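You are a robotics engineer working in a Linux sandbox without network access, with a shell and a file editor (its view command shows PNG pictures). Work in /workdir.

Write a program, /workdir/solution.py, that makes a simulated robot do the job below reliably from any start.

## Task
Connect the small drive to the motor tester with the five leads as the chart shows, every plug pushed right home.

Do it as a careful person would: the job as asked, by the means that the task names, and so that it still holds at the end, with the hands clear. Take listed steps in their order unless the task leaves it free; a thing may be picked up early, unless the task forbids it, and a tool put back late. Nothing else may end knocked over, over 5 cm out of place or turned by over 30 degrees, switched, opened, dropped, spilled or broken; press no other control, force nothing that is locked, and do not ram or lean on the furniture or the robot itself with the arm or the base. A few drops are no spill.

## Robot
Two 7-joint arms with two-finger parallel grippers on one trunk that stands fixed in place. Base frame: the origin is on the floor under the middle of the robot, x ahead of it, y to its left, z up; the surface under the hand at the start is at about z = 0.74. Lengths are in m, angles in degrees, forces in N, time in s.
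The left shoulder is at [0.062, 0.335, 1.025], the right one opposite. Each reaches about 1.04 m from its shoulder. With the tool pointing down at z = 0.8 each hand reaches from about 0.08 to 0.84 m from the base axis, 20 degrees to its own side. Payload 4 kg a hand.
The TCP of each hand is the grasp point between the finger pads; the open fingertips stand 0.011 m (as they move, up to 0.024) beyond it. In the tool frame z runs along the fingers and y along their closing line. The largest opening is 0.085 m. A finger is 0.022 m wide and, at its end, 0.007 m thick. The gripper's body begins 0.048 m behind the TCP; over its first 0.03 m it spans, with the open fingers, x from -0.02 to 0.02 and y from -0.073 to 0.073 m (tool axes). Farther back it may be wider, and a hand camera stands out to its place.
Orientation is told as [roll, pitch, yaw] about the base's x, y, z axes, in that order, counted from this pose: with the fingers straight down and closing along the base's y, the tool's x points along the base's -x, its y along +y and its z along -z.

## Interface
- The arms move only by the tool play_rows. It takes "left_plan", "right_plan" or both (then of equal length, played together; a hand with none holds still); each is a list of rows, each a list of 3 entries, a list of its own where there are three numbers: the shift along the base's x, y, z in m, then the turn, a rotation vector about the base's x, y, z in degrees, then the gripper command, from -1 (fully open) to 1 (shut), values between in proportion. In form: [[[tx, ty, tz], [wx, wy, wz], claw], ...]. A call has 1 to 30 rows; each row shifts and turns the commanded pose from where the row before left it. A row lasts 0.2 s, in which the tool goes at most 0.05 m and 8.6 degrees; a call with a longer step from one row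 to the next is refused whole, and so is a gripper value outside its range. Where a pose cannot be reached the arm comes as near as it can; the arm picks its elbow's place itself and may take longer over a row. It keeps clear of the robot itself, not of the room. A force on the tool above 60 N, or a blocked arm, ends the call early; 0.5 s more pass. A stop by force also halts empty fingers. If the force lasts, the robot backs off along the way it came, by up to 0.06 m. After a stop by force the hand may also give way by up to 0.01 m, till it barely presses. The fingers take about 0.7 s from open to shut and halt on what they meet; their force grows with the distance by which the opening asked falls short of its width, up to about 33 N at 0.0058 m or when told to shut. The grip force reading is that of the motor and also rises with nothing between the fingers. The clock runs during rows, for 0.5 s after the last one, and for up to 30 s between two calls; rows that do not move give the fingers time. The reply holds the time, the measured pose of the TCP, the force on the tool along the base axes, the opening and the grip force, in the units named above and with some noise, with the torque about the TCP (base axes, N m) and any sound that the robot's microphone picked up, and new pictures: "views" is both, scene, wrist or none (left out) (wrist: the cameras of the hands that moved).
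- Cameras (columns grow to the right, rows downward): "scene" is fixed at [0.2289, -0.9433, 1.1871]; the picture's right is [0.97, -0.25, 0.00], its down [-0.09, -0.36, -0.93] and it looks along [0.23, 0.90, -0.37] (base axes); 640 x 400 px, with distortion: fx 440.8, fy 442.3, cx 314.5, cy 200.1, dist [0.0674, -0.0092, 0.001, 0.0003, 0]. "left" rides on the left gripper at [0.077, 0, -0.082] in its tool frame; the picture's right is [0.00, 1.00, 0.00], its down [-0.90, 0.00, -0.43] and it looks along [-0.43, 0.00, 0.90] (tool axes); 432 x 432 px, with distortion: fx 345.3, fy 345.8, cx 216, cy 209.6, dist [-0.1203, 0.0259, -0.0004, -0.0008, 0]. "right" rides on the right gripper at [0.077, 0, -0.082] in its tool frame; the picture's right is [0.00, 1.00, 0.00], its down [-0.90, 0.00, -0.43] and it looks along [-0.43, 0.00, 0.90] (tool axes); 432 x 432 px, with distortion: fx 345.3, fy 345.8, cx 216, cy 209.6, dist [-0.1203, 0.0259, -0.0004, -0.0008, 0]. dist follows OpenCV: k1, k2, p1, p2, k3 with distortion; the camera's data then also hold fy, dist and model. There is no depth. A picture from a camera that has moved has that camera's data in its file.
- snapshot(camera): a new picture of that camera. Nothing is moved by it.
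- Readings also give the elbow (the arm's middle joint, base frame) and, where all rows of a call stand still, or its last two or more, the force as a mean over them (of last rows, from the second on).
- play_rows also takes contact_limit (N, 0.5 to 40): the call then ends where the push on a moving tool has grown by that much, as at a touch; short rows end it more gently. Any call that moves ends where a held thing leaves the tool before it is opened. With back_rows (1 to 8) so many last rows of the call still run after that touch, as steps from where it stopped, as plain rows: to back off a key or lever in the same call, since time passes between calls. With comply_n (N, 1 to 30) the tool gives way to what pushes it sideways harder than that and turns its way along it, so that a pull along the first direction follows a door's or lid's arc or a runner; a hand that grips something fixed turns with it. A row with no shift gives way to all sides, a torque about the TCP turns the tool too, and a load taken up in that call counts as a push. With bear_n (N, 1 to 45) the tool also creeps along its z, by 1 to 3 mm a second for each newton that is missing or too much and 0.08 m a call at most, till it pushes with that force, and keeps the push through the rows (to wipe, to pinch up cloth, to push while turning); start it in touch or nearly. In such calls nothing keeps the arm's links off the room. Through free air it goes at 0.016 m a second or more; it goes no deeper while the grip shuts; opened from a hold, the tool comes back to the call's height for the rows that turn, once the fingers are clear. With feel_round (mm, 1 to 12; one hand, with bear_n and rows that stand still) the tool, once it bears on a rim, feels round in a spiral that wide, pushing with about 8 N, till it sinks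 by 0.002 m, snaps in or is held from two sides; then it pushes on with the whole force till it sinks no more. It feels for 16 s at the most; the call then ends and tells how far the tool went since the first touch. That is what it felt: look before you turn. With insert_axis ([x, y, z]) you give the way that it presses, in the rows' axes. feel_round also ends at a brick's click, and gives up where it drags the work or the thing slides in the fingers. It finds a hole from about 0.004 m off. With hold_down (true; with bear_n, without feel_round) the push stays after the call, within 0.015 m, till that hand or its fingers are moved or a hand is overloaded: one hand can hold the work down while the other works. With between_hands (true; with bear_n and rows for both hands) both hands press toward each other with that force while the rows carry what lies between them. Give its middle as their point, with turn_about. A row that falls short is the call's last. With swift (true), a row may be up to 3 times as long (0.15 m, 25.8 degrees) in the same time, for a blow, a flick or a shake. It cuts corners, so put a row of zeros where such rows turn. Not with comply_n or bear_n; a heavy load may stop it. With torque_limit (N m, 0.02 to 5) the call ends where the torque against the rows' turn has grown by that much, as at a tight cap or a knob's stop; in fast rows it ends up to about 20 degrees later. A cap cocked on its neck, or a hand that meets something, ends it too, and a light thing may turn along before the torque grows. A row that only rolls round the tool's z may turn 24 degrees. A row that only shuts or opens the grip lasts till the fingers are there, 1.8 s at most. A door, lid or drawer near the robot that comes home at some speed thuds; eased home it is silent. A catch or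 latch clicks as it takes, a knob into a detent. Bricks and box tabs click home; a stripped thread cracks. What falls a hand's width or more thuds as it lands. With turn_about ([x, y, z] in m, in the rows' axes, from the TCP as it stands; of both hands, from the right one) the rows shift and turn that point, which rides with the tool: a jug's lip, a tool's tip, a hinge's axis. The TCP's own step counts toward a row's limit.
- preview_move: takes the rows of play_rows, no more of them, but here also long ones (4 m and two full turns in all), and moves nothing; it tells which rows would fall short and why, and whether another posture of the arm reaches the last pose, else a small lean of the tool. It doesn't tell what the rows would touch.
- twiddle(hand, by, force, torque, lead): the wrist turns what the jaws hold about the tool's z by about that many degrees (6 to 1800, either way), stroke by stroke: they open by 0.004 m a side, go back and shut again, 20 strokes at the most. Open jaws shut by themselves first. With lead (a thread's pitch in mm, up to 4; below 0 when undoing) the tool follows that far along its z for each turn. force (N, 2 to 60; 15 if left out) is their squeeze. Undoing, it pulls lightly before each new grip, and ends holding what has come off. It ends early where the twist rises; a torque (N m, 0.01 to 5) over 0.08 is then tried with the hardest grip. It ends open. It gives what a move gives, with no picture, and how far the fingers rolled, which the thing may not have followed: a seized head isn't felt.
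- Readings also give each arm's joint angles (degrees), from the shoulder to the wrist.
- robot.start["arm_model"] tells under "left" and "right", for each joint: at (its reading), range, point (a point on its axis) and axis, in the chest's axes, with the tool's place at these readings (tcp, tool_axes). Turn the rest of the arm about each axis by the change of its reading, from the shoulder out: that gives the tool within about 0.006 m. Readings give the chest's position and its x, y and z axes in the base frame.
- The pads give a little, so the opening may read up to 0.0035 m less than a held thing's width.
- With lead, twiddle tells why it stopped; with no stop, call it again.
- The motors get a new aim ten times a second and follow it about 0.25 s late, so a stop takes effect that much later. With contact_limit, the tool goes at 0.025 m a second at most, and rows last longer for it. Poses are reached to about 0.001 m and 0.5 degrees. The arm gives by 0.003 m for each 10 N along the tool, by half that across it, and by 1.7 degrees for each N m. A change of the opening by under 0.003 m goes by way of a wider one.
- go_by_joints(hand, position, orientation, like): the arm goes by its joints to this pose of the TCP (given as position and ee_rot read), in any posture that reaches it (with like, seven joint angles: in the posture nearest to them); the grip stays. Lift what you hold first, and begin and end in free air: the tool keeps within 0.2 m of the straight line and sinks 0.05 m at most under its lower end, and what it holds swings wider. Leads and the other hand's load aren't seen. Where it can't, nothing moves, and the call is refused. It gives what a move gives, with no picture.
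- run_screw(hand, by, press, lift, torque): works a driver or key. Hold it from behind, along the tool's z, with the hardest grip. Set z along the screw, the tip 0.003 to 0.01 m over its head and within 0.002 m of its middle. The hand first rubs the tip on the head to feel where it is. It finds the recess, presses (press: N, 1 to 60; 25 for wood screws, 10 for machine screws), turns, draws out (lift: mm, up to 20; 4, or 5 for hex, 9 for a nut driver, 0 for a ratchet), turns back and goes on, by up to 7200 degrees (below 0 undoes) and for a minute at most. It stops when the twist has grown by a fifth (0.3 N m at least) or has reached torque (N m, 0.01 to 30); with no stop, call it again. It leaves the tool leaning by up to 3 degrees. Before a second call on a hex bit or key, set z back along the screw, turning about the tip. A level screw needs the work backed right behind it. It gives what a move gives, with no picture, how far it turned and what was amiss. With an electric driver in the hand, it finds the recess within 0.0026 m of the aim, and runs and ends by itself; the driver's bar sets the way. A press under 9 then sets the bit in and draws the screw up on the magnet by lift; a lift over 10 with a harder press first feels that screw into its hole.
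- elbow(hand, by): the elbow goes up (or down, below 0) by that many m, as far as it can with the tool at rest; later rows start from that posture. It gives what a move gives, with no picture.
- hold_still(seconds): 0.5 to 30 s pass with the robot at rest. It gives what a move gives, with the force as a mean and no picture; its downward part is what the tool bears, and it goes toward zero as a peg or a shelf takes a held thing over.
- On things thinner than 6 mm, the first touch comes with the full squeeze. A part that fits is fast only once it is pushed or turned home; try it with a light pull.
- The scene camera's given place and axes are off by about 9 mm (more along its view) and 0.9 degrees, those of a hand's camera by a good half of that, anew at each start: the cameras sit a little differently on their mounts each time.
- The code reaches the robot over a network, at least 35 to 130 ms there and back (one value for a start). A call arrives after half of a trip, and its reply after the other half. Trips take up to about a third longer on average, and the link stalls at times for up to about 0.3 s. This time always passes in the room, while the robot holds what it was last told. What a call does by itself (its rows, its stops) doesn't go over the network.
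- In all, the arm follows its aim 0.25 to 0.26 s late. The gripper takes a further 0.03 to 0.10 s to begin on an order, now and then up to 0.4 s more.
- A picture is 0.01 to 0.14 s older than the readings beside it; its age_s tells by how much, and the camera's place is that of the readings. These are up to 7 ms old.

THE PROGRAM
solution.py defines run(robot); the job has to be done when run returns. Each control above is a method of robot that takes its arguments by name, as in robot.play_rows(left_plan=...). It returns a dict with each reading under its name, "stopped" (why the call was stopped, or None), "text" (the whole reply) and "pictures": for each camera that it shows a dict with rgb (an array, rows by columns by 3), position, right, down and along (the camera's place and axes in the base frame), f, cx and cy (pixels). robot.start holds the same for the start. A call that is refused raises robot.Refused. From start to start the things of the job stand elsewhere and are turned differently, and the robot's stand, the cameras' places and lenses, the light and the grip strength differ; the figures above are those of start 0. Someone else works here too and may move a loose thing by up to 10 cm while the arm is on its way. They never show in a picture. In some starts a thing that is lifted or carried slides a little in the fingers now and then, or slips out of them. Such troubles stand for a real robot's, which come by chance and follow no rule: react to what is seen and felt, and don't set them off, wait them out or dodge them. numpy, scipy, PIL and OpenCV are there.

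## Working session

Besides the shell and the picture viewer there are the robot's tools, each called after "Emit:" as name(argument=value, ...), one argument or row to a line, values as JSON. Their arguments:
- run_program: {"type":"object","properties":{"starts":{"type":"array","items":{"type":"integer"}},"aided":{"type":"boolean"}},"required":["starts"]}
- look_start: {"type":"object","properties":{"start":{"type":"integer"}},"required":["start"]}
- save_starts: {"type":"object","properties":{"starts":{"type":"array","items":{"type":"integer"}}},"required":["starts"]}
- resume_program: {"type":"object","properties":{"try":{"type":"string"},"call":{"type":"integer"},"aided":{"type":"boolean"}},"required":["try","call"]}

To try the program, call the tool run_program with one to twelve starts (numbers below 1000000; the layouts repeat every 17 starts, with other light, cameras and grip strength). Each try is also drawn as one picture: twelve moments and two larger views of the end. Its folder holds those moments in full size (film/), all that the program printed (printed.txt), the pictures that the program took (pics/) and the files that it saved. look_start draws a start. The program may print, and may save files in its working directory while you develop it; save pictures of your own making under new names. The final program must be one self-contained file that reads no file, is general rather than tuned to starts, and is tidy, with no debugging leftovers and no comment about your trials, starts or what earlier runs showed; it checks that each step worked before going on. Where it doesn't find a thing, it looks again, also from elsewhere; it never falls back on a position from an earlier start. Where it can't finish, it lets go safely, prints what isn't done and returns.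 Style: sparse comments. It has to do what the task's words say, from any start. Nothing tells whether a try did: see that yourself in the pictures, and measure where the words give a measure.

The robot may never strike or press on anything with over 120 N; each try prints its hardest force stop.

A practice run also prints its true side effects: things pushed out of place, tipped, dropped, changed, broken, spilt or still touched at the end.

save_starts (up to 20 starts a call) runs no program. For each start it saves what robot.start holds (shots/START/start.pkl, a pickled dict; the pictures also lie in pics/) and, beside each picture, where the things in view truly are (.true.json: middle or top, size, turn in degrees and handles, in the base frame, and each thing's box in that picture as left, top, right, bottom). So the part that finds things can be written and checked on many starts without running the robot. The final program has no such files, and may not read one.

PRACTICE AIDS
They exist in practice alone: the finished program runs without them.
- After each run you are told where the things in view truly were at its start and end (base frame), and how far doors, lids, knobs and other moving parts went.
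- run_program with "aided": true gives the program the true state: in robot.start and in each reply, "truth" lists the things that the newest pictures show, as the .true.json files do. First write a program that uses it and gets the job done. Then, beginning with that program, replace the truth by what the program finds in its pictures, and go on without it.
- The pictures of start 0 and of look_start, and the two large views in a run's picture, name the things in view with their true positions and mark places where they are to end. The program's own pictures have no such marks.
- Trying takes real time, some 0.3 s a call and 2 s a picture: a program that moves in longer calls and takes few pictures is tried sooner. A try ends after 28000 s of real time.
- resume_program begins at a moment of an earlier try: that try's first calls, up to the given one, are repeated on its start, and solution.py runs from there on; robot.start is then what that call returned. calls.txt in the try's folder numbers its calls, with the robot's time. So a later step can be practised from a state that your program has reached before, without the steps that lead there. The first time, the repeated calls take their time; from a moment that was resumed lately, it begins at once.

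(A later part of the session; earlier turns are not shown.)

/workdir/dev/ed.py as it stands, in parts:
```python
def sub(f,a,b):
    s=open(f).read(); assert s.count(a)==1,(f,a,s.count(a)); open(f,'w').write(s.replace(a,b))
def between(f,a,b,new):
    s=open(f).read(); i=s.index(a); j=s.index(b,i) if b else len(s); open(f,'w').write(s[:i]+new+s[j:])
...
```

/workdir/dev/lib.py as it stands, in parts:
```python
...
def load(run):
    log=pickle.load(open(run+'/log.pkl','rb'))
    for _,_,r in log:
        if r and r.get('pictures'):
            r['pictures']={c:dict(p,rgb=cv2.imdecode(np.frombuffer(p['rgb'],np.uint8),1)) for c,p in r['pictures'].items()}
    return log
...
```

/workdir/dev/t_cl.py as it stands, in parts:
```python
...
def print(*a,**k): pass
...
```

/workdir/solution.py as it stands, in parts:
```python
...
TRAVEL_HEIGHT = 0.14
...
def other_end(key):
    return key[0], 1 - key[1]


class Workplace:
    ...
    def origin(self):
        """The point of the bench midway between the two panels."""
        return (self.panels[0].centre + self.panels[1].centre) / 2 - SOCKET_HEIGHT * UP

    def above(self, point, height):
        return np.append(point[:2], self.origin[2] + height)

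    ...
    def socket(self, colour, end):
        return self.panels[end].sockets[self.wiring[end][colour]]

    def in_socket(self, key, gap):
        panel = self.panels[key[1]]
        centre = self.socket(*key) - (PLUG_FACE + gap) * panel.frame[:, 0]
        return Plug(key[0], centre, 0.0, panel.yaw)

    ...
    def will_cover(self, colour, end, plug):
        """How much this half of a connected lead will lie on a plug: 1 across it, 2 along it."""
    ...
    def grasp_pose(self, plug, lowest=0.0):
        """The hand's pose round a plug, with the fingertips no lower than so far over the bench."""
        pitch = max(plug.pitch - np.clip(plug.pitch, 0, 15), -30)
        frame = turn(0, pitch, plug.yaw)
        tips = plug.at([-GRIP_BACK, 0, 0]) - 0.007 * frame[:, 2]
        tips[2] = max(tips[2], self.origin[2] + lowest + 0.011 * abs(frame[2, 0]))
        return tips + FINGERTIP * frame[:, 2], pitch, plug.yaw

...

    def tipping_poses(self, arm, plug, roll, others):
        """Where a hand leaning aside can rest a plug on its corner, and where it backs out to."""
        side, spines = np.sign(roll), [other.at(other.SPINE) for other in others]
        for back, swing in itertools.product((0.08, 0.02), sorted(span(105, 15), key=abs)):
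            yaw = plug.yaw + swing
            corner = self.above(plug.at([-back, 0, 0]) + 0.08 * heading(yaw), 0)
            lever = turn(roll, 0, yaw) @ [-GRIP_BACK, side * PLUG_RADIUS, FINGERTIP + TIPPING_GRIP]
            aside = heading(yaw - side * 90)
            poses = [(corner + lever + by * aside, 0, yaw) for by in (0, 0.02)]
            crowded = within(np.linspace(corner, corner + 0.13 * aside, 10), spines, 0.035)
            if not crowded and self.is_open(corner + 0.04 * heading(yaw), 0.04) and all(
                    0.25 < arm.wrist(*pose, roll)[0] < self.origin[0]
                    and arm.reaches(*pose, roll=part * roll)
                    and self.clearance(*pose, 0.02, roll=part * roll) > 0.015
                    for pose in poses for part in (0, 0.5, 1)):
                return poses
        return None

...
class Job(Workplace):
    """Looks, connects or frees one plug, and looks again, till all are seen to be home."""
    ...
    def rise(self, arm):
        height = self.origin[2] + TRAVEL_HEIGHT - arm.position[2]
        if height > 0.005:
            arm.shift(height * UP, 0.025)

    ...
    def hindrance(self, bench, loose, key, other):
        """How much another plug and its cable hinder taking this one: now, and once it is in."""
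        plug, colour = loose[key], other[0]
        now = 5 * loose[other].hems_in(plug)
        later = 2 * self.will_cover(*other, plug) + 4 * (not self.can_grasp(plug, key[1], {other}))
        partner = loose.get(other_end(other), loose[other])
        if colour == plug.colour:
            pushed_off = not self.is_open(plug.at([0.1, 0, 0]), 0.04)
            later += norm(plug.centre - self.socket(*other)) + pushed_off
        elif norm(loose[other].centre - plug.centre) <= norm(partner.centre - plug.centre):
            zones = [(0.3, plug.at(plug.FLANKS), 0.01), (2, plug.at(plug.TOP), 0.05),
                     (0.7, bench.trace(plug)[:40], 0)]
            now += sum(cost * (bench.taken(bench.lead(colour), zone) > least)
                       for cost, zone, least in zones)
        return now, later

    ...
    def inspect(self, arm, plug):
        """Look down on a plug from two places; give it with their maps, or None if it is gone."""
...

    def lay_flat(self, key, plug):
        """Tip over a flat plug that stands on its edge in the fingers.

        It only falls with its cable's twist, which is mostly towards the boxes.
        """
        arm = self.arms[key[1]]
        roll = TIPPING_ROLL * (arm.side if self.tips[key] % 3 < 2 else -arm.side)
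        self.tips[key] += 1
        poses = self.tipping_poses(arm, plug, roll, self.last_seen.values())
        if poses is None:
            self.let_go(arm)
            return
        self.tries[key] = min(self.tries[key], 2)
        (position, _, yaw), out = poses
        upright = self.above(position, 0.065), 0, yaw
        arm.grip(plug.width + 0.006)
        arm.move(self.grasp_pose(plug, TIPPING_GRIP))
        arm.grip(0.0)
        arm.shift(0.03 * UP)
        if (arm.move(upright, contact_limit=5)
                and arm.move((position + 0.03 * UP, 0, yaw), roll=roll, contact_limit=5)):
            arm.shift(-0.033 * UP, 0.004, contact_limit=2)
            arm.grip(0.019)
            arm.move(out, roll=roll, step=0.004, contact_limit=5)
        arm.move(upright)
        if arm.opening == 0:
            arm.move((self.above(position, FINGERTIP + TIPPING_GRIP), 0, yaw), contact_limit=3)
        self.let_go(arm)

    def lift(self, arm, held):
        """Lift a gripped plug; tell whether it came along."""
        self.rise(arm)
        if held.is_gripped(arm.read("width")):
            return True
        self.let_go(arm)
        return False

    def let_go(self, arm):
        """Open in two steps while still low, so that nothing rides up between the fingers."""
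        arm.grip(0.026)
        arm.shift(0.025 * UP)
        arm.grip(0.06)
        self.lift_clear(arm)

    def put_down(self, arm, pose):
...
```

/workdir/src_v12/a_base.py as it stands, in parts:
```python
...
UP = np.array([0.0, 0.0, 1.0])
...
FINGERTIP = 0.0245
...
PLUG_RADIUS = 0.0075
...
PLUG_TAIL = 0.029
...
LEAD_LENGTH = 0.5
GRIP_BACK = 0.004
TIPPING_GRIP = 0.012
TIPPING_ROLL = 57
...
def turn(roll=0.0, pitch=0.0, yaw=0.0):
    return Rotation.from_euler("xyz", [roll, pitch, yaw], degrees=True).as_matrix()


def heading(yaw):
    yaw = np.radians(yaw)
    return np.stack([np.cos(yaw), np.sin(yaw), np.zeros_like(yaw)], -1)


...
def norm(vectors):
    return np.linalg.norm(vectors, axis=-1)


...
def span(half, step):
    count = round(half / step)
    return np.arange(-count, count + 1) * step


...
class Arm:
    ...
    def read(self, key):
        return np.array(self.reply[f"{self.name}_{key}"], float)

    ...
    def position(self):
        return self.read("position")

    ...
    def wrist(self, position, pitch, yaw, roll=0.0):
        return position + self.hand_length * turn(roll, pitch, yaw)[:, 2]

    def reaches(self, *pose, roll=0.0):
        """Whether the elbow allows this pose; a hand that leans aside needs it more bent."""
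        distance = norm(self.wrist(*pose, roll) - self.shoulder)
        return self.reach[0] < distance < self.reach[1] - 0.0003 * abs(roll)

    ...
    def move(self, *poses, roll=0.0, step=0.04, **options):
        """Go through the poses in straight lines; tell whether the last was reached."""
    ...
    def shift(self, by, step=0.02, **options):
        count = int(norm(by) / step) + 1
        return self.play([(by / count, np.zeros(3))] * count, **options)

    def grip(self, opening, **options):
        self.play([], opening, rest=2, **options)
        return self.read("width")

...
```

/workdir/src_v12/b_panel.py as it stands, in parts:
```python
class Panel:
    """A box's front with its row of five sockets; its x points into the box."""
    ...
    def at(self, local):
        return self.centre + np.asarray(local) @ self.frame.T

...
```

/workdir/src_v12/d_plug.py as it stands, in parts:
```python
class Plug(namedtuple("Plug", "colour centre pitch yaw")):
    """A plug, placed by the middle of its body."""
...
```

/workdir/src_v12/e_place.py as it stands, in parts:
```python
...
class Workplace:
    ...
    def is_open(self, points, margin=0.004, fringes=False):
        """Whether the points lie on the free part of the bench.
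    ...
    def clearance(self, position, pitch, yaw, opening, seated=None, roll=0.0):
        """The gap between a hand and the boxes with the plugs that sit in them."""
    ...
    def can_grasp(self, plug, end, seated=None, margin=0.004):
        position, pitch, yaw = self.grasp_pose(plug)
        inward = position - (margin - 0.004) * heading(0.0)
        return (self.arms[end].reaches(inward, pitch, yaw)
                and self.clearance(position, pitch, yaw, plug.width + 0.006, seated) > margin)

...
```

View /tmp/a1.png

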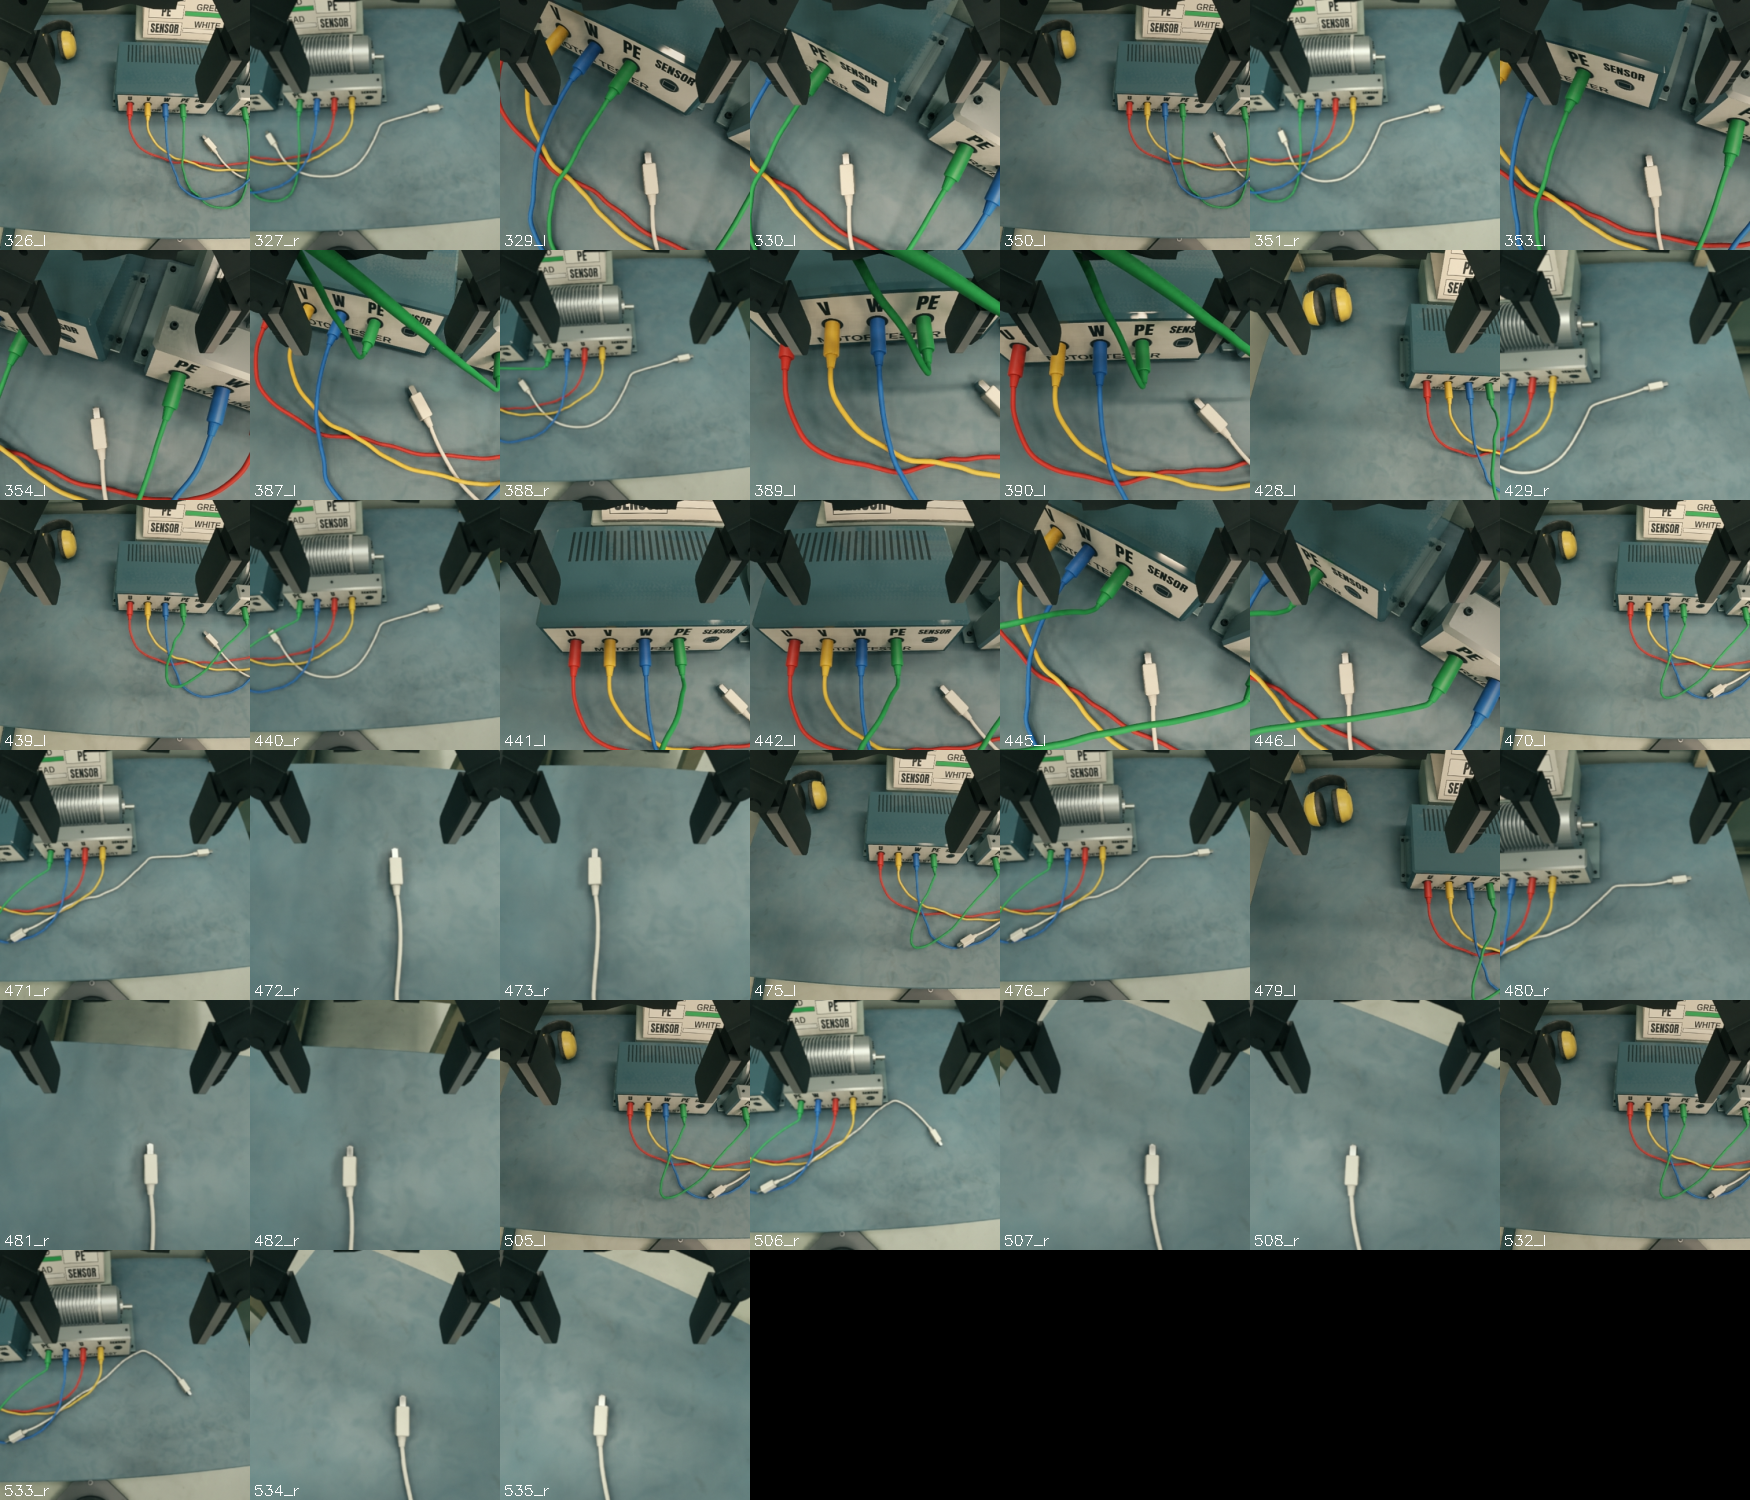

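View /tmp/a2.png

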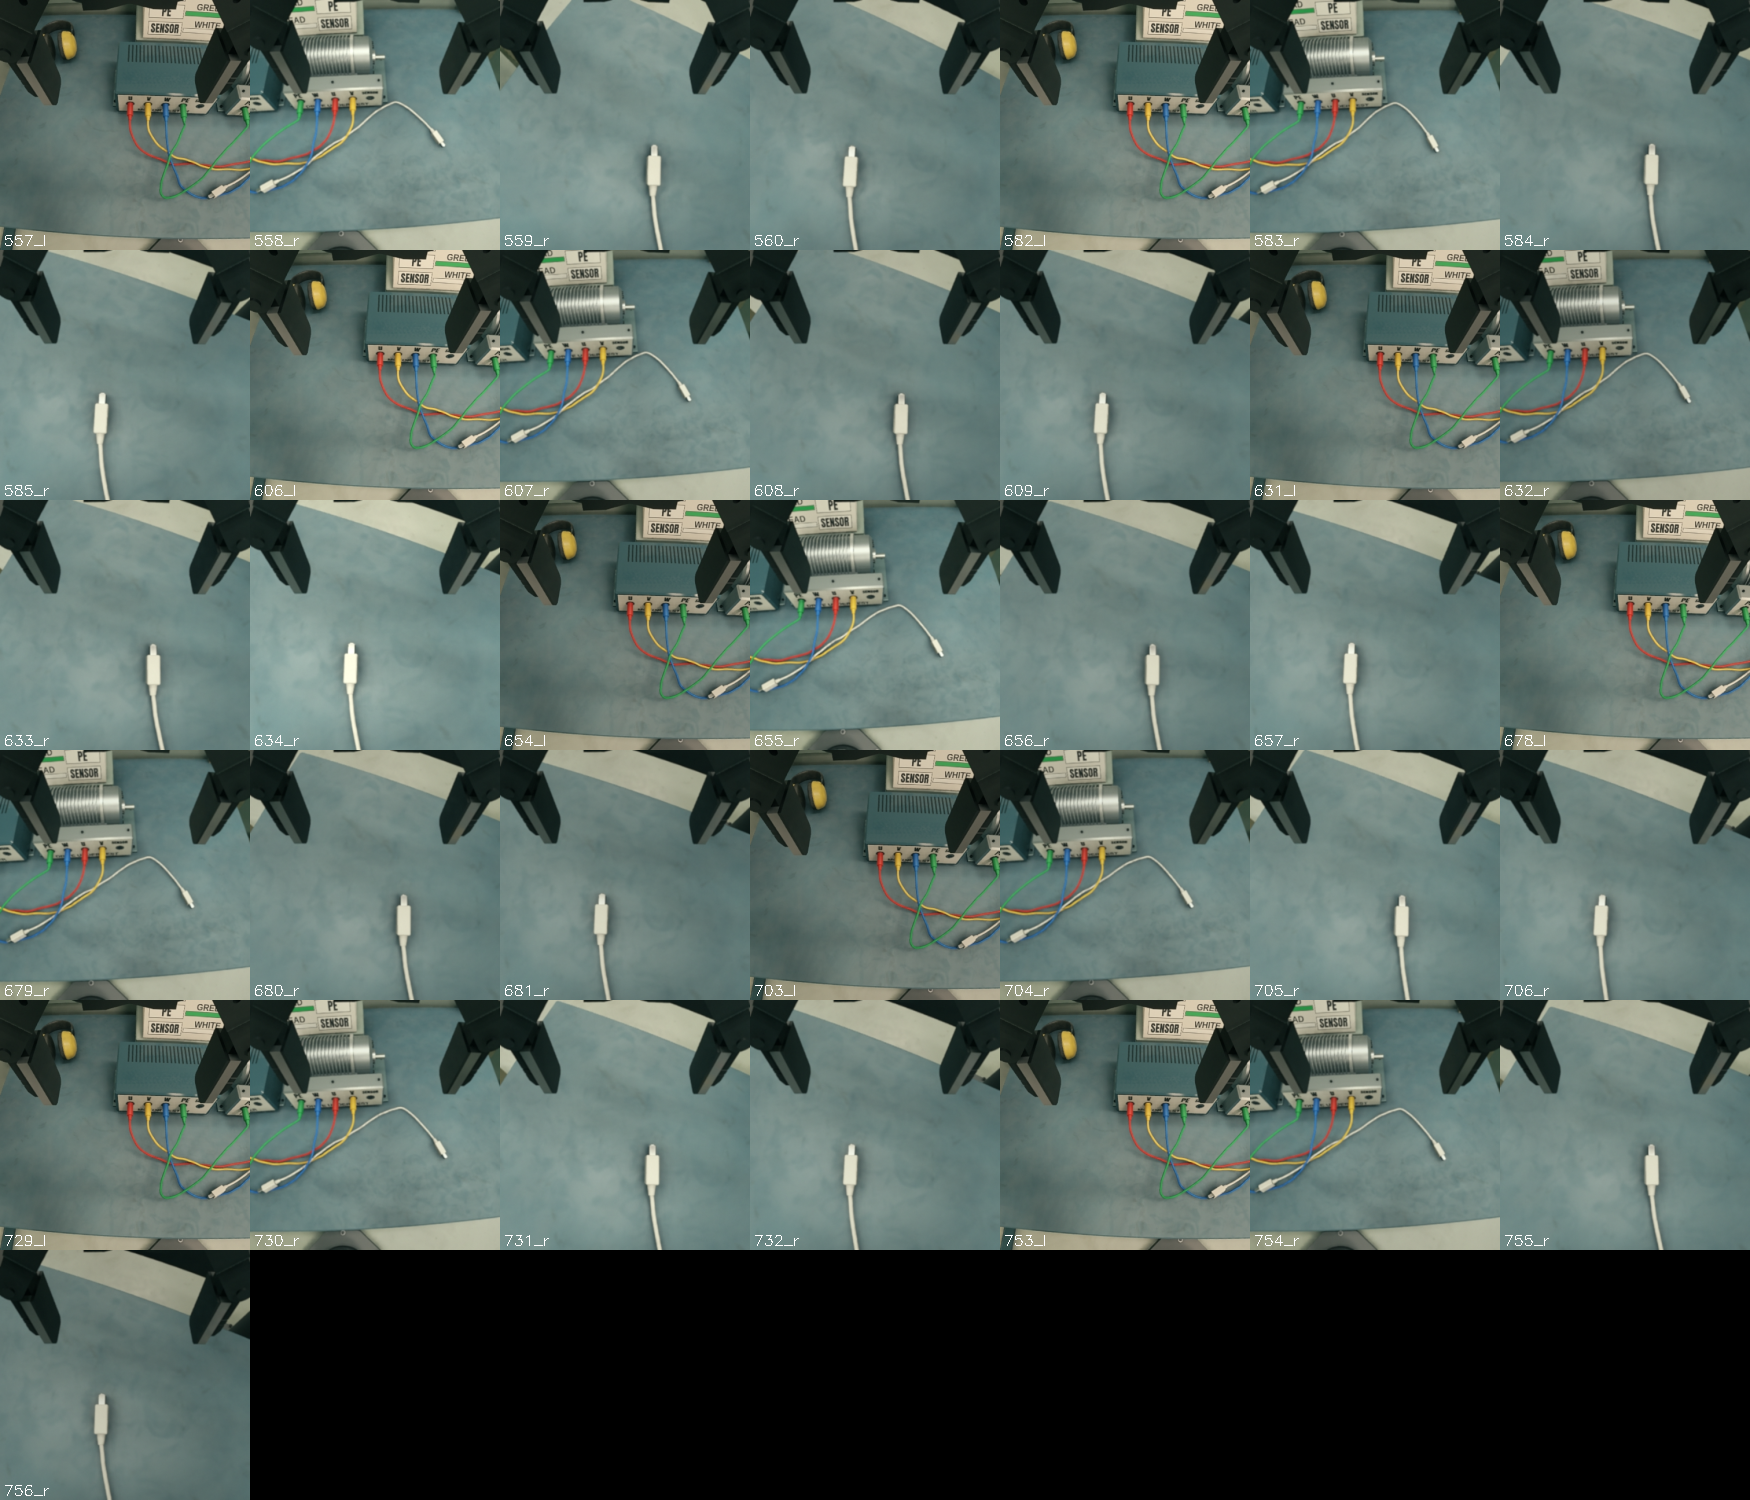

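```bash
cd /workdir; grep -n "^[A-Z_]* *=" src/*.py | cut -c1-110; cat dev/ed.py; grep -n "def move" -A32 src/a_base.py src/b_*.py | cut -d- -f3- | head -80; grep -n "def wrist" -A18 src/*.py | cut -d- -f3-; R=runs/056_start10019; cat $R/pics/471_right.json | head -c 600; echo; grep -n snapshot $R/calls.txt | awk '{print $1,$2}' | cut -d: -f2 | tr '\n' ';' | cut -c1-900
```

```text
src/a_base.py:16:UP = np.array([0.0, 0.0, 1.0])
src/a_base.py:17:BENCH_Z = 0.74
src/a_base.py:19:FINGERTIP = 0.0245
src/a_base.py:20:FULL_OPENING = 0.085
src/a_base.py:21:WRIST_GIVE = 0.0004
src/a_base.py:22:CAMERA = np.array([-0.077, 0.0, 0.082])
src/a_base.py:23:CAMERA_TILT = 25.6
src/a_base.py:25:SOCKET_PITCH = 0.045
src/a_base.py:26:SOCKET_HEIGHT = 0.057
src/a_base.py:27:SOCKET_RADIUS = 0.0107
src/a_base.py:29:PLUG_RADIUS = 0.0075
src/a_base.py:30:PLUG_FACE = 0.017
src/a_base.py:31:PLUG_TAIL = 0.029
src/a_base.py:32:CABLE = 0.005
src/a_base.py:33:LEAD_LENGTH = 0.5
src/a_base.py:34:GRIP_BACK = 0.004
src/a_base.py:35:TIPPING_GRIP = 0.012
src/a_base.py:36:TIPPING_ROLL = 57
src/a_base.py:37:TRAVEL_HEIGHT = 0.14
src/a_base.py:38:CLEAR_HEIGHT = 0.3
src/a_base.py:39:PATIENCE = 24
src/a_base.py:42:HUES = {"red": (1.1, -0.06), "yellow": (0.2, -0.85), "green": (-0.9, -0.4), "blue": (-0.76, 0
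src/a_base.py:43:COLOURS = [*HUES, "white"]
src/a_base.py:44:BOXES = ["tester", "drive"]
def sub(f,a,b):
    s=open(f).read(); assert s.count(a)==1,(f,a,s.count(a)); open(f,'w').write(s.replace(a,b))
def between(f,a,b,new):
    s=open(f).read(); i=s.index(a); j=s.index(b,i) if b else len(s); open(f,'w').write(s[:i]+new+s[j:])
A,B,C,D,E,J=['/workdir/src/'+n+'.py' for n in ('a_base','b_panel','c_chart','d_plug','e_place','f_job')]
src/a_base.py:191:    def move(self, *poses, roll=0.0, step=0.04, **options):
        """Go through the poses in straight lines; tell whether the last was reached."""
        position, angles = self.position, np.append(self.read("ee_rot")[:2], self.yaw)
        steps = []
        for goal, pitch, yaw in poses:
            change = np.array([roll, pitch, yaw]) - angles
            count = int(max(norm(goal - position) / step, np.abs(change).sum() / 8.4)) + 1
            frames = Rotation.from_euler(
                "xyz", np.linspace(angles, angles + change, count + 1), degrees=True)
            spins = (frames[1:] * frames[:-1].inv()).as_rotvec(degrees=True)
            steps += [((goal - position) / count, spin) for spin in spins]
            position, angles = goal, angles + change
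        self.yaw = (self.yaw + angles[2]) / 2
        done = self.play(steps, **options)
        askew = np.abs(wrap(self.read("ee_rot") - angles)).max()
        return done and norm(self.position - position) < 0.008 and askew < 3

    def shift(self, by, step=0.02, **options):
        count = int(norm(by) / step) + 1
        return self.play([(by / count, np.zeros(3))] * count, **options)

    def grip(self, opening, **options):
        self.play([], opening, rest=2, **options)
        return self.read("width")

    def view(self):
        pictures = self.reply.get("pictures") or {}
        if self.name not in pictures:
            pictures = self.robot.snapshot(camera=self.name)["pictures"]
        self.reply = {**self.reply, "pictures": {}}
        return View(pictures[self.name], self.mount, self.tint)

    def look_at(self, target, distance, pitch, yaw, above=0.0):
src/a_base.py:161:    def wrist(self, position, pitch, yaw, roll=0.0):
        return position + self.hand_length * turn(roll, pitch, yaw)[:, 2]

    def reaches(self, *pose, roll=0.0):
        """Whether the elbow allows this pose; a hand that leans aside needs it more bent."""
        distance = norm(self.wrist(*pose, roll) - self.shoulder)
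        return self.reach[0] < distance < self.reach[1] - 0.0003 * abs(roll)

    def wound(self, yaw, position):
        """The same heading, counted the way round that the wrist can turn there."""
        x, y, _ = position - self.shoulder
        middle = np.degrees(np.arctan2(y, x)) + self.side * 155
        return middle + wrap(yaw - middle)

    def play(self, steps, opening=None, rest=0, look=False, **options):
        if opening is not None:
            self.opening = opening
        claw = 1 - 2 * self.opening / FULL_OPENING
        steps = steps + [(np.zeros(3), np.zeros(3))] * (rest or 2 * look)
{"position": [0.3453, -0.1858, 1.2346], "right": [0.0563, 0.9985, 0.0003], "down": [0.922, -0.0521, 0.3835], "along": [0.3829, -0.0213, -0.9236], "f": 345.3, "cx": 216.0, "cy": 209.6, "fy": 345.8, "dist": [-0.1203, 0.0259, -0.0004, -0.0008, 0], "model": "radial", "age_s": 0.108}
22 54.7;23 54.8;30 89.9;31 90.0;38 122.9;39 123.0;46 154.9;47 154.9;54 185.7;55 185.8;76 235.9;77 236.0;99 289.9;100 290.0;107 321.3;108 321.4;130 374.4;131 374.4;152 426.8;153 426.9;160 457.9;161 458.0;168 485.6;169 485.6;194 538.3;195 538.3;216 591.4;217 591.4;239 647.1;240 647.2;261 701.3;262 701.4;283 756.9;284 757.0;306 801.2;307 801.3;341 861.6;342 861.7;381 943.4;382 943.5;391 971.4;392 971.4;421 1035.5;422 1035.5;426 1047.3;427 1047.3;430 1053.4;431 1053.5;455 1105.7;456 1105.8;481 1169.2;482 1169.3;505 1219.4;506 1219.5;529 1268.7;530 1268.8;553 1318.8;554 1318.9;577 1371.2;578 1371.3;599 1419.1;600 1419.2;623 1471.0;624 1471.1;647 1523.3;648 1523.4;672 1575.0;673 1575.0;696 1625.8;697 1625.8;721 1680.6;722 1680.7;745 1732.2;746 1732.2;771 1797.3;772 1797.4;795 1848.8;796 1848.9;819 1899.4;820 1899.4;843 1949.5;844 1949.6;869 2005.7;870 2005.7;
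```

```bash
cd /workdir && cat > /tmp/e.py <<'EOF'
exec(open('dev/ed.py').read())
sub(E,'''    def tipping_poses(self, arm, plug, roll, others):
        """Where a hand leaning aside can rest a plug on its corner, and where it backs out to."""
        side, spines = np.sign(roll), [other.at(other.SPINE) for other in others]
        for back, swing in itertools.product((0.08, 0.02), sorted(span(105, 15), key=abs)):
            yaw = plug.yaw + swing
            corner = self.above(plug.at([-back, 0, 0]) + 0.08 * heading(yaw), 0)
''','''    def straight_spots(self, arm, partner):
        """Places and headings of a plug in which its lead is straight, the least covered first."""
        tail = self.above(partner.at([-PLUG_TAIL, 0, 0]), PLUG_RADIUS)
        plugs = [Plug(partner.colour, tail + LEAD_LENGTH * heading(yaw), 0.0, yaw)
                 for yaw in self.panels[0].yaw + arm.side * np.arange(70, 136, 5)]
        plugs.sort(key=lambda plug: sum(self.will_cover(*key, plug) for key in self.seated)
                   + abs(self.origin[0] - 0.17 - plug.centre[0]))
        return [(plug.centre, plug.yaw) for plug in plugs if plug.centre[0] < self.origin[0] - 0.12]

    def tipping_poses(self, arm, spots, roll, others):
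        """Where a hand leaning aside can rest a plug on its corner, and where it backs out to."""
        side, spines = np.sign(roll), [other.at(other.SPINE) for other in others]
        for spot, yaw in spots:
            corner = self.above(spot, 0)
''')
between(J,'    def lay_flat(','    def lift(self','''    def lay_flat(self, key, plug):
        """Tip over a flat plug that stands on its edge in the fingers.

        It only falls with its cable's twist, which is mostly towards the boxes. A bend in the
        cable rights it again, so after the first attempt the lead is drawn straight beforehand.
        """
        arm, others, far = self.arms[key[1]], self.last_seen.values(), other_end(key)
        roll = TIPPING_ROLL * (arm.side if self.tips[key] % 3 < 2 else -arm.side)
        partner = self.in_socket(far, 0) if far in self.seated else self.last_seen.get(far)
        spots = self.straight_spots(arm, partner) if partner and self.tips[key] % 4 else []
        nearby = [(plug.at([-back, 0, 0]) + 0.08 * heading(plug.yaw + swing), plug.yaw + swing)
                  for back in (0.08, 0.02) for swing in sorted(span(105, 15), key=abs)]
        straight = self.tipping_poses(arm, spots, roll, others)
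        poses = straight or self.tipping_poses(arm, nearby, roll, others)
        self.tips[key] += 1
        print("tip", roll, bool(straight), poses) #DBG
        if poses is None:
            self.let_go(arm)
            return
        self.tries[key] = min(self.tries[key], 2)
        (position, _, yaw), out = poses
        start, upright = self.grasp_pose(plug, TIPPING_GRIP), (self.above(position, 0.065), 0, yaw)
        arm.grip(plug.width + 0.006)
        arm.move(start)
        arm.grip(0.0)
        arm.shift((0.1 if straight else 0.03) * UP)
        if arm.move((np.append(position[:2], arm.position[2]), 0, yaw), upright, contact_limit=5):
            if straight:
                arm.shift(0.04 * heading(yaw), 0.004, contact_limit=3)
                print("stretch", arm.position - upright[0], arm.read("contact_force")) #DBG
                arm.move(upright)
            if arm.move((position + 0.03 * UP, 0, yaw), roll=roll, contact_limit=5):
                arm.shift(-0.033 * UP, 0.004, contact_limit=2)
                arm.grip(0.019)
                arm.move(out, roll=roll, step=0.004, contact_limit=5)
            arm.move(upright)
        if arm.opening == 0:
            self.put_down(arm, start)
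        else:
            self.let_go(arm)

''')
sub(J,'''            later += norm(plug.centre - self.socket(*other)) + pushed_off
''','''            later += norm(plug.centre - self.socket(*other)) + pushed_off
            now += 0.4 * self.tips[key]
''')
EOF
python3 /tmp/e.py && sh dev/build.sh && grep -n "^class Plug" -A12 src/d_plug.py; grep -n "^def heading" -A5 src/a_base.py
cat > /tmp/t.py <<'EOF'
import pickle,glob,numpy as np,types
exec(open('/workdir/solution.py').read())
st=pickle.load(open(sorted(glob.glob('/workdir/shots/*/start.pkl'))[0],'rb'))
job=Job(types.SimpleNamespace(start=st))
import inspect; print(inspect.signature(Panel))
EOF
python3 /tmp/t.py; grep -n "^class Panel" -A14 src/b_panel.py
```

```text
1535 solution.py
1:class Plug(namedtuple("Plug", "colour centre pitch yaw")):
2-    """A plug, placed by the middle of its body."""
3-
4-    SPINE = lattice(np.arange(-0.024, 0.04, 0.012), 0, 0)
5-    TOP = lattice(span(0.016, 0.001), span(0.005, 0.001), 0)
6-    SHOULDERS = np.vstack([lattice(span(0.016, 0.001), [-0.0045, 0.0045], 0),
7-                           lattice(np.arange(-22, -16) / 1000, [-0.003, 0.003], 0)])
8-    NOSE = lattice(PLUG_FACE + np.arange(-2, 17) / 1000, span(0.008, 0.001), 0)
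9-    FLANKS = lattice(span(0.012, 0.001) - GRIP_BACK, np.r_[-19:-8, 9:20] / 1000, 0)
10-    JAWS = lattice(span(0.015, 0.001) - GRIP_BACK, np.r_[-10:-4, 5:11] / 1000, 0)
11-
12-    @property
13-    def frame(self):
55:def heading(yaw):
56-    yaw = np.radians(yaw)
57-    return np.stack([np.cos(yaw), np.sin(yaw), np.zeros_like(yaw)], -1)
58-
59-
60-def wrap(angle):
(centre, yaw)
1:class Panel:
2-    """A box's front with its row of five sockets; its x points into the box."""
3-
4-    def __init__(self, centre, yaw):
5-        self.centre, self.yaw = centre, yaw
6-        self.frame = turn(yaw=yaw)
7-        self.sockets = self.at(lattice(0, SOCKET_PITCH * np.arange(2, -3, -1), 0))
8-        self.glyphs = []
9-
10-    def at(self, local):
11-        return self.centre + np.asarray(local) @ self.frame.T
12-
13-    def local(self, points):
14-        return (points - self.centre) @ self.frame
15-
```

```bash
cd /workdir && cat >> /tmp/t.py <<'EOF'
job.wiring=[dict(red=0,yellow=1,blue=2,green=3,white=4),dict(green=0,blue=1,red=2,yellow=3,white=4)]
for px,mid in [(.51,.05),(.56,-.1),(.61,.05),(.61,-.15),(.66,0),(.66,-.1)]:
    job.panels=[Panel(np.array([px,mid+s*.15,.797]),0.0) for s in (1,-1)]
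    job.edge=0.33
    for end in (0,1):
        job.seated=set(job.KEYS)-{('white',end)}
        arm=job.arms[end]
        sp=job.straight_spots(arm,job.in_socket(('white',1-end),0))
        out=[]
        for r in (1,-1):
            p=job.tipping_poses(arm,sp,57*r*arm.side,[])
            out.append(None if p is None else (p[0][0].round(2).tolist(),float(p[0][2])))
        print(px,mid,end,out)
EOF
python3 /tmp/t.py
```

```text
(centre, yaw)
0.51 0.05 0 [None, None]
0.51 0.05 1 [None, None]
0.56 -0.1 0 [None, None]
0.56 -0.1 1 [None, None]
0.61 0.05 0 [None, None]
0.61 0.05 1 [None, None]
0.61 -0.15 0 [None, None]
0.61 -0.15 1 [None, None]
0.66 0 0 [None, None]
0.66 0 1 [None, None]
0.66 -0.1 0 [None, None]
0.66 -0.1 1 [None, None]
```

```bash
cd /workdir && cat >> /tmp/t.py <<'EOF'
print(sp, arm.hand_length, arm.reach, arm.side)
for spot,yaw in sp:
  for roll in (57,-57):
    side=np.sign(roll); corner=job.above(spot,0)
    lever = turn(roll, 0, yaw) @ [-GRIP_BACK, side * PLUG_RADIUS, FINGERTIP + TIPPING_GRIP]
    pose=(corner+lever,0,yaw)
    print(yaw,roll,corner,job.is_open(corner + 0.04 * heading(yaw), 0.04),arm.wrist(*pose,roll),arm.reaches(*pose,roll=roll),job.clearance(*pose,0.02,roll=roll))
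EOF
python3 /tmp/t.py | tail -24 | cut -c1-400; grep -n "^def within" -A6 src/*.py
```

```text
0.61 0.05 1 [None, None]
0.61 -0.15 0 [None, None]
0.61 -0.15 1 [None, None]
0.66 0 0 [None, None]
0.66 0 1 [None, None]
0.66 -0.1 0 [None, None]
0.66 -0.1 1 [None, None]
[(array([ 0.4846, -0.523 ,  0.7475]), -105.0), (array([ 0.5272, -0.5324,  0.7475]), -100.0), (array([ 0.443 , -0.5098,  0.7475]), -110.0), (array([ 0.4027, -0.4932,  0.7475]), -115.0), (array([ 0.364 , -0.473 ,  0.7475]), -120.0), (array([ 0.3272, -0.4496,  0.7475]), -125.0), (array([ 0.2926, -0.423 ,  0.7475]), -130.0), (array([ 0.2604, -0.3936,  0.7475]), -135.0)] 0.30950008077543373 [0.2487 0.7
-105.0 57 [ 0.4846 -0.523   0.74  ] True [ 0.2093 -0.4451  0.9347] False 0.18015783221785736
-105.0 -57 [ 0.4846 -0.523   0.74  ] True [ 0.762  -0.5931  0.9347] False 0.07577362752464818
-100.0 57 [ 0.5272 -0.5324  0.74  ] True [ 0.2461 -0.4788  0.9347] True 0.1624862244189526
-100.0 -57 [ 0.5272 -0.5324  0.74  ] True [ 0.8096 -0.5781  0.9347] False 0.054631063237269045
-110.0 57 [ 0.443  -0.5098  0.74  ] True [ 0.1755 -0.4082  0.9347] False 0.19996243395806196
-110.0 -57 [ 0.443  -0.5098  0.74  ] True [ 0.7132 -0.6039  0.9347] False 0.09175787202880725
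-115.0 57 [ 0.4027 -0.4932  0.74  ] True [ 0.1451 -0.3686  0.9347] False 0.22119871374470054
-115.0 -57 [ 0.4027 -0.4932  0.74  ] True [ 0.6637 -0.6104  0.9347] True 0.11548839820378562
-120.0 57 [ 0.364 -0.473  0.74 ] False [ 0.1182 -0.3265  0.9347] False 0.243352550765927
-120.0 -57 [ 0.364 -0.473  0.74 ] False [ 0.6138 -0.6126  0.9347] True 0.14297548893738357
-125.0 57 [ 0.3272 -0.4496  0.74  ] False [ 0.0952 -0.2822  0.9347] False 0.2660477941336348
-125.0 -57 [ 0.3272 -0.4496  0.74  ] False [ 0.5639 -0.6104  0.9347] True 0.1713848231576087
-130.0 57 [ 0.2926 -0.423   0.74  ] False [ 0.076  -0.2361  0.9347] False 0.2890035998058697
-130.0 -57 [ 0.2926 -0.423   0.74  ] False [ 0.5143 -0.6039  0.9347] True 0.18749960463262588
-135.0 57 [ 0.2604 -0.3936  0.74  ] False [ 0.061  -0.1884  0.9347] False 0.31094029043250343
-135.0 -57 [ 0.2604 -0.3936  0.74  ] False [ 0.4656 -0.593   0.9347] True 0.20585272664557425
src/a_base.py:68:def within(points, others, distance):
src/a_base.py-69-    offsets = np.reshape(points, (-1, 1, 3)) - np.reshape(others, (-1, 3))
src/a_base.py-70-    return np.any(norm(offsets) < distance)
src/a_base.py-71-
src/a_base.py-72-
src/a_base.py-73-def lattice(xs, ys, zs):
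src/a_base.py-74-    return np.stack(np.meshgrid(xs, ys, zs, indexing="ij"), -1).squeeze()
```

```bash
cd /workdir && cp src_v12/e_place.py src/e_place.py && cat > /tmp/e.py <<'EOF'
exec(open('dev/ed.py').read())
sub(E,'''    def tipping_poses(self, arm, plug, roll, others):
''','''    def laid_straight(self, end, partner):
        """The ways in which a plug can lie in the open with its lead straight from its partner."""
        tail = self.above(partner.at([-PLUG_TAIL, 0, 0]), PLUG_RADIUS)
        plugs = [Plug(partner.colour, tail + LEAD_LENGTH * heading(yaw), 0.0, yaw)
                 for yaw in self.panels[0].yaw + self.arms[end].side * np.arange(70, 136, 5)]
        return [plug for plug in plugs
                if plug.centre[0] < self.origin[0] - 0.1 and self.is_open(plug.centre, 0.03)
                and self.can_grasp(plug, end)
                and all(self.will_cover(*key, plug) < 0.4 for key in self.seated)]

    def tipping_poses(self, arm, plug, roll, others):
''')
between(J,'    def lay_flat(','    def lift(self','''    def lay_flat(self, key, plug):
        """Tip over a flat plug that stands on its edge in the fingers.

        It only falls with its cable's twist, which is mostly towards the boxes. A kink in the
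        cable rights it again, so in later attempts the lead is drawn straight first.
        """
        arm, others, far = self.arms[key[1]], self.last_seen.values(), other_end(key)
        roll = TIPPING_ROLL * (arm.side if self.tips[key] % 3 < 2 else -arm.side)
        partner = self.in_socket(far, 0) if far in self.seated else self.last_seen.get(far)
        ways = self.laid_straight(key[1], partner) if partner and self.tips[key] % 4 else []
        straight, poses = min(
            ((way, poses) for way in ways if (poses := self.tipping_poses(arm, way, roll, others))),
            key=lambda option: abs(option[1][0][2] - option[0].yaw),
            default=(None, self.tipping_poses(arm, plug, roll, others)))
        self.tips[key] += 1
        print("tip", roll, straight, poses) #DBG
        if poses is None:
            self.let_go(arm)
            return
        self.tries[key] = min(self.tries[key], 2)
        (position, _, yaw), out = poses
        start, upright = self.grasp_pose(plug, TIPPING_GRIP), (self.above(position, 0.065), 0, yaw)
        arm.grip(plug.width + 0.006)
        arm.move(start)
        arm.grip(0.0)
        arm.shift(0.03 * UP)
        if (not straight or self.stretch(arm, straight)) and arm.move(upright, contact_limit=5):
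            if arm.move((position + 0.03 * UP, 0, yaw), roll=roll, contact_limit=5):
                arm.shift(-0.033 * UP, 0.004, contact_limit=2)
                arm.grip(0.019)
                arm.move(out, roll=roll, step=0.004, contact_limit=5)
            arm.move(upright)
        if arm.opening == 0:
            self.put_down(arm, start)
        else:
            self.let_go(arm)

    def stretch(self, arm, plug):
        """Carry the held plug over this place and draw its lead taut; tell whether it got there."""
        self.rise(arm)
        high, low = ((self.above(plug.centre, z), 0, plug.yaw) for z in (TRAVEL_HEIGHT, 0.075))
        arm.move(high, low, contact_limit=5)
        if norm(arm.position[:2] - plug.centre[:2]) > 0.05:
            return False
        arm.shift(0.05 * heading(plug.yaw), 0.004, contact_limit=3)
        print("stretch", arm.position - low[0], arm.read("contact_force")) #DBG
        return arm.shift(-0.02 * heading(plug.yaw))

''')
EOF
python3 /tmp/e.py && sh dev/build.sh && cat > /tmp/t.py <<'EOF'
import pickle,glob,numpy as np,types
exec(open('/workdir/solution.py').read())
st=pickle.load(open(sorted(glob.glob('/workdir/shots/*/start.pkl'))[0],'rb'))
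job=Job(types.SimpleNamespace(start=st))
job.wiring=[dict(red=0,yellow=1,blue=2,green=3,white=4),dict(green=0,blue=1,red=2,yellow=3,white=4)]
for px,mid in [(.51,.05),(.56,-.1),(.61,.05),(.61,-.15),(.66,0),(.66,-.1)]:
    job.panels=[Panel(np.array([px,mid+s*.15,.797]),0.0) for s in (1,-1)]
    job.edge=0.33
    for end in (0,1):
        job.seated=set(job.KEYS)-{('white',end)}
        arm=job.arms[end]
        ways=job.laid_straight(end,job.in_socket(('white',1-end),0))
        out=[]
        for r in (1,-1):
            o=[(w,p) for w in ways if (p:=job.tipping_poses(arm,w,57*r*arm.side,[]))]
            if o:
                w,p=min(o,key=lambda o:abs(o[1][0][2]-o[0].yaw))
                out.append((float(w.yaw),p[0][0].round(2).tolist(),float(p[0][2])))
            else: out.append(None)
        print(px,mid,end,len(ways),out)
EOF
python3 /tmp/t.py
```

```text
1544 solution.py
0.51 0.05 0 2 [(105.0, [0.3, 0.28, 0.77], 150.0), (100.0, [0.31, 0.2, 0.77], 175.0)]
0.51 0.05 1 2 [(-100.0, [0.34, -0.37, 0.77], -145.0), (-100.0, [0.43, -0.37, 0.77], -40.0)]
0.56 -0.1 0 5 [(110.0, [0.33, 0.12, 0.77], 140.0), (100.0, [0.36, 0.07, 0.77], 160.0)]
0.56 -0.1 1 5 [(-110.0, [0.33, -0.5, 0.77], -140.0), (-100.0, [0.36, -0.45, 0.77], -160.0)]
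0.61 0.05 0 5 [(110.0, [0.38, 0.27, 0.77], 140.0), (100.0, [0.41, 0.25, 0.77], 145.0)]
0.61 0.05 1 5 [(-110.0, [0.38, -0.35, 0.77], -140.0), (-100.0, [0.41, -0.33, 0.77], -145.0)]
0.61 -0.15 0 5 [(110.0, [0.38, 0.07, 0.77], 140.0), (100.0, [0.41, 0.05, 0.77], 145.0)]
0.61 -0.15 1 5 [(-110.0, [0.38, -0.55, 0.77], -140.0), (-100.0, [0.51, -0.58, 0.77], -55.0)]
0.66 0 0 5 [(110.0, [0.43, 0.22, 0.77], 140.0), (100.0, [0.47, 0.21, 0.77], 130.0)]
0.66 0 1 5 [(-110.0, [0.43, -0.4, 0.77], -140.0), (-100.0, [0.47, -0.39, 0.77], -130.0)]
0.66 -0.1 0 5 [(110.0, [0.43, 0.12, 0.77], 140.0), (100.0, [0.47, 0.11, 0.77], 130.0)]
0.66 -0.1 1 5 [(-110.0, [0.43, -0.5, 0.77], -140.0), (-100.0, [0.54, -0.53, 0.77], -70.0)]
```

Emit:
resume_program(
  try="056_start10019",
  call=456,
  aided=true,
)

```text
start 10019: the program ran to its end; ended at 1137 s after 11 calls; force stops 0; side effects: none; picture: runs/057_start10019/film.png
truly, at the start (base frame, m): blue lead middle [0.334, 0.004, 0.743]; blue plug middle [0.322, 0.286, 0.747], turned 2.0 degrees; blue plug middle [0.346, -0.278, 0.747], turned -178.0 degrees; white lead middle [0.542, -0.092, 0.744]; white plug middle [0.585, 0.181, 0.747], turned 3.0 degrees; white plug middle [0.469, -0.36, 0.747], turned 169.0 degrees; red lead middle [0.514, 0.133, 0.746]; red plug middle [0.508, 0.412, 0.747], turned -5.0 degrees; red plug middle [0.574, -0.142, 0.748], turned -170.0 degrees; green lead middle [0.517, 0.081, 0.743]; green plug middle [0.584, 0.352, 0.747], turned -8.0 degrees; green plug middle [0.483, -0.191, 0.747], turned -170.0 degrees; yellow lead middle [0.52, 0.071, 0.747]; yellow plug middle [0.484, 0.35, 0.747], turned 5.0 degrees; yellow plug middle [0.554, -0.205, 0.748], turned 176.0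 degrees
truly, at the end (base frame, m): blue lead middle [0.459, 0.077, 0.764]; blue plug middle [0.596, 0.2, 0.796], turned -90.0 degrees; blue plug middle [0.596, -0.055, 0.796], turned -90.0 degrees; white lead middle [0.536, -0.158, 0.747]; white plug middle [0.402, 0.073, 0.751], turned -164.0 degrees; white plug middle [0.514, -0.356, 0.748], turned -53.0 degrees; red lead middle [0.493, 0.097, 0.764]; red plug middle [0.596, 0.29, 0.796], turned -89.0 degrees; red plug middle [0.596, -0.1, 0.796], turned -90.0 degrees; green lead middle [0.47, 0.132, 0.8]; green plug middle [0.596, 0.155, 0.796], turned -90.0 degrees; green plug middle [0.594, -0.01, 0.796], turned -90.0 degrees; yellow lead middle [0.492, 0.048, 0.764]; yellow plug middle [0.596, 0.245, 0.796], turned -90.0 degrees; yellow plug middle [0.596, -0.145, 0.796], turned -90.0 degrees; wiring chart middle [0.893, 0.05, 0.963], turned -90.0 degrees
Not finished: the tester and the drive were not found. Not plugged in: red at the tester, red at the drive, yellow at the tester, yellow at the drive, green at the tester, green at the drive, blue at the tester, blue at the drive, white at the tester, white at the drive.
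```

```bash
cd /workdir; ls -t dev | head -40 | tr '\n' ' '; cat dev/build.sh; grep -l "find_boxes" dev/*.py | grep -v final; for f in $(grep -l "find_boxes" dev/*.py | grep -v final | grep -i "res"); do echo "== $f"; cat $f; done; grep -n "^def calibrate" -A42 src/b_panel.py
```

```text
final_v12.py cur.py mk_res.py x_res.py insp.pkl t_insp.py mk_insp.py s7009.py state.py t_fringe.py views.pkl mk_views.py scramble.py final_v11.py x_tip2.py t_cov2.py t_ord2.py loose.pkl mk_loose.py rounds.pkl mk_rounds.py final_v10.py x_go.py tows.pkl t_tow.py surveys.py tips.sh s_022_start123.py s_021_start135.py s_021_start123.py s_014_start82.py x_tip.py x_pull.py s3006.py final_v9.py t_cl.py t_rounds.py t_cov.py t_pin.py probe.py cd /workdir
if [ "$1" = final ]; then cat src/*.py | grep -v '#DBG' > solution.py; else cat src/*.py $1 dev/rec.py > solution.py; fi
python3 -m py_compile solution.py && wc -l solution.py
dev/cur.py
dev/mk_res.py
dev/mk_views.py
dev/s3006.py
dev/s7009.py
dev/s_014_start82.py
dev/s_021_start123.py
dev/s_021_start135.py
dev/s_022_start123.py
dev/state.py
== dev/mk_res.py
"""python3 dev/mk_res.py RUN PICNO colour end: build for resuming at the survey before that picture."""
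import sys,os; sys.path.insert(0,'dev')
from mk_insp import *
r=[r for r in V if sys.argv[1] in r['run']][0]; job=mkjob(S,r)
num=lambda f:int(os.path.basename(f)[:3])
k=max(i for i,p in enumerate(r['pairs']) if num(p[0])<int(sys.argv[2]))
snaps=[int(l.split()[0]) for l in open(r['run']+'/calls.txt') if 'snapshot' in l]
views=[S.View(pic(f),*c) for f,c in zip(r['pairs'][k],r['cal'])]
seated=[key for key in job.KEYS if job.gap(key,[views[key[1]]])<0.004]
L=lambda x: f'np.array({np.round(x,6).tolist()})'
s='\n\ndef STATE(job):\n    job.panels=[%s]\n'%','.join(f'Panel({L(p.centre)},{p.yaw:.3f})' for p in job.panels)
s+=f'    job.wiring={job.wiring}; job.edge={job.edge:.3f}\n'
for i,a in enumerate(job.arms): s+=f'    job.arms[{i}].mount={L(a.mount)}; job.arms[{i}].tint={L(a.tint)}\n'
s+=f'    job.find_boxes=job.study=lambda: None\nSEATED={seated}\nGOAL={(sys.argv[3],int(sys.argv[4]))}\n'
open('/tmp/y.py','w').write(s+open('dev/x_res.py').read()); os.system('sh dev/build.sh /tmp/y.py')
print(r['run'],'call',snaps[2*k]-1,len(snaps),2*len(r['pairs']),seated)
92:def calibrate(arm, panel):
93-    """Look at a panel from several sides to fix both it and the hand's camera."""
94-    outlooks = [(0.28, -15, 5, 0), (0.24, -20, 45, 0), (0.24, -36, 0, -8), (0.24, -18, -18, 0),
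95-                (0.24, 5, 20, 10), (0.22, -5, 0, 7), (0.27, -30, 25, 0), (0.26, -10, -10, 5)]
96-    sightings, views = [], []
97-    for count, (distance, pitch, yaw, above) in enumerate(outlooks, 1):
98-        view = arm.look_at(panel.centre, distance, pitch, panel.yaw + arm.side * yaw, above)
99-        if not sightings:
100-            near = [item for item in find_panels(view) if within(item[1].centre, panel.centre, 0.1)]
101-            _, panel = max(near, key=lambda item: item[0], default=(0, panel))
102-        seen = {i: pixel for i in range(5) if (pixel := measure_socket(view, panel, i)) is not None}
103-        if len(seen) < 3:
104-            continue
105-        sightings.append((view.picture, seen))
106-        panel, arm.mount, error = adjust(panel, arm.mount, sightings)
107-        if count >= 6 and len(sightings) >= 5 and error < 0.6:
108-            views = [View(picture, arm.mount) for picture, _ in sightings]
109-            arm.tint = panel_tint(panel, views)
110-            panel.glyphs = panel_glyphs(panel, views)
111-            return panel
112-    raise Stuck(f"the {arm.name} row of sockets could not be measured")
113-
114-
```

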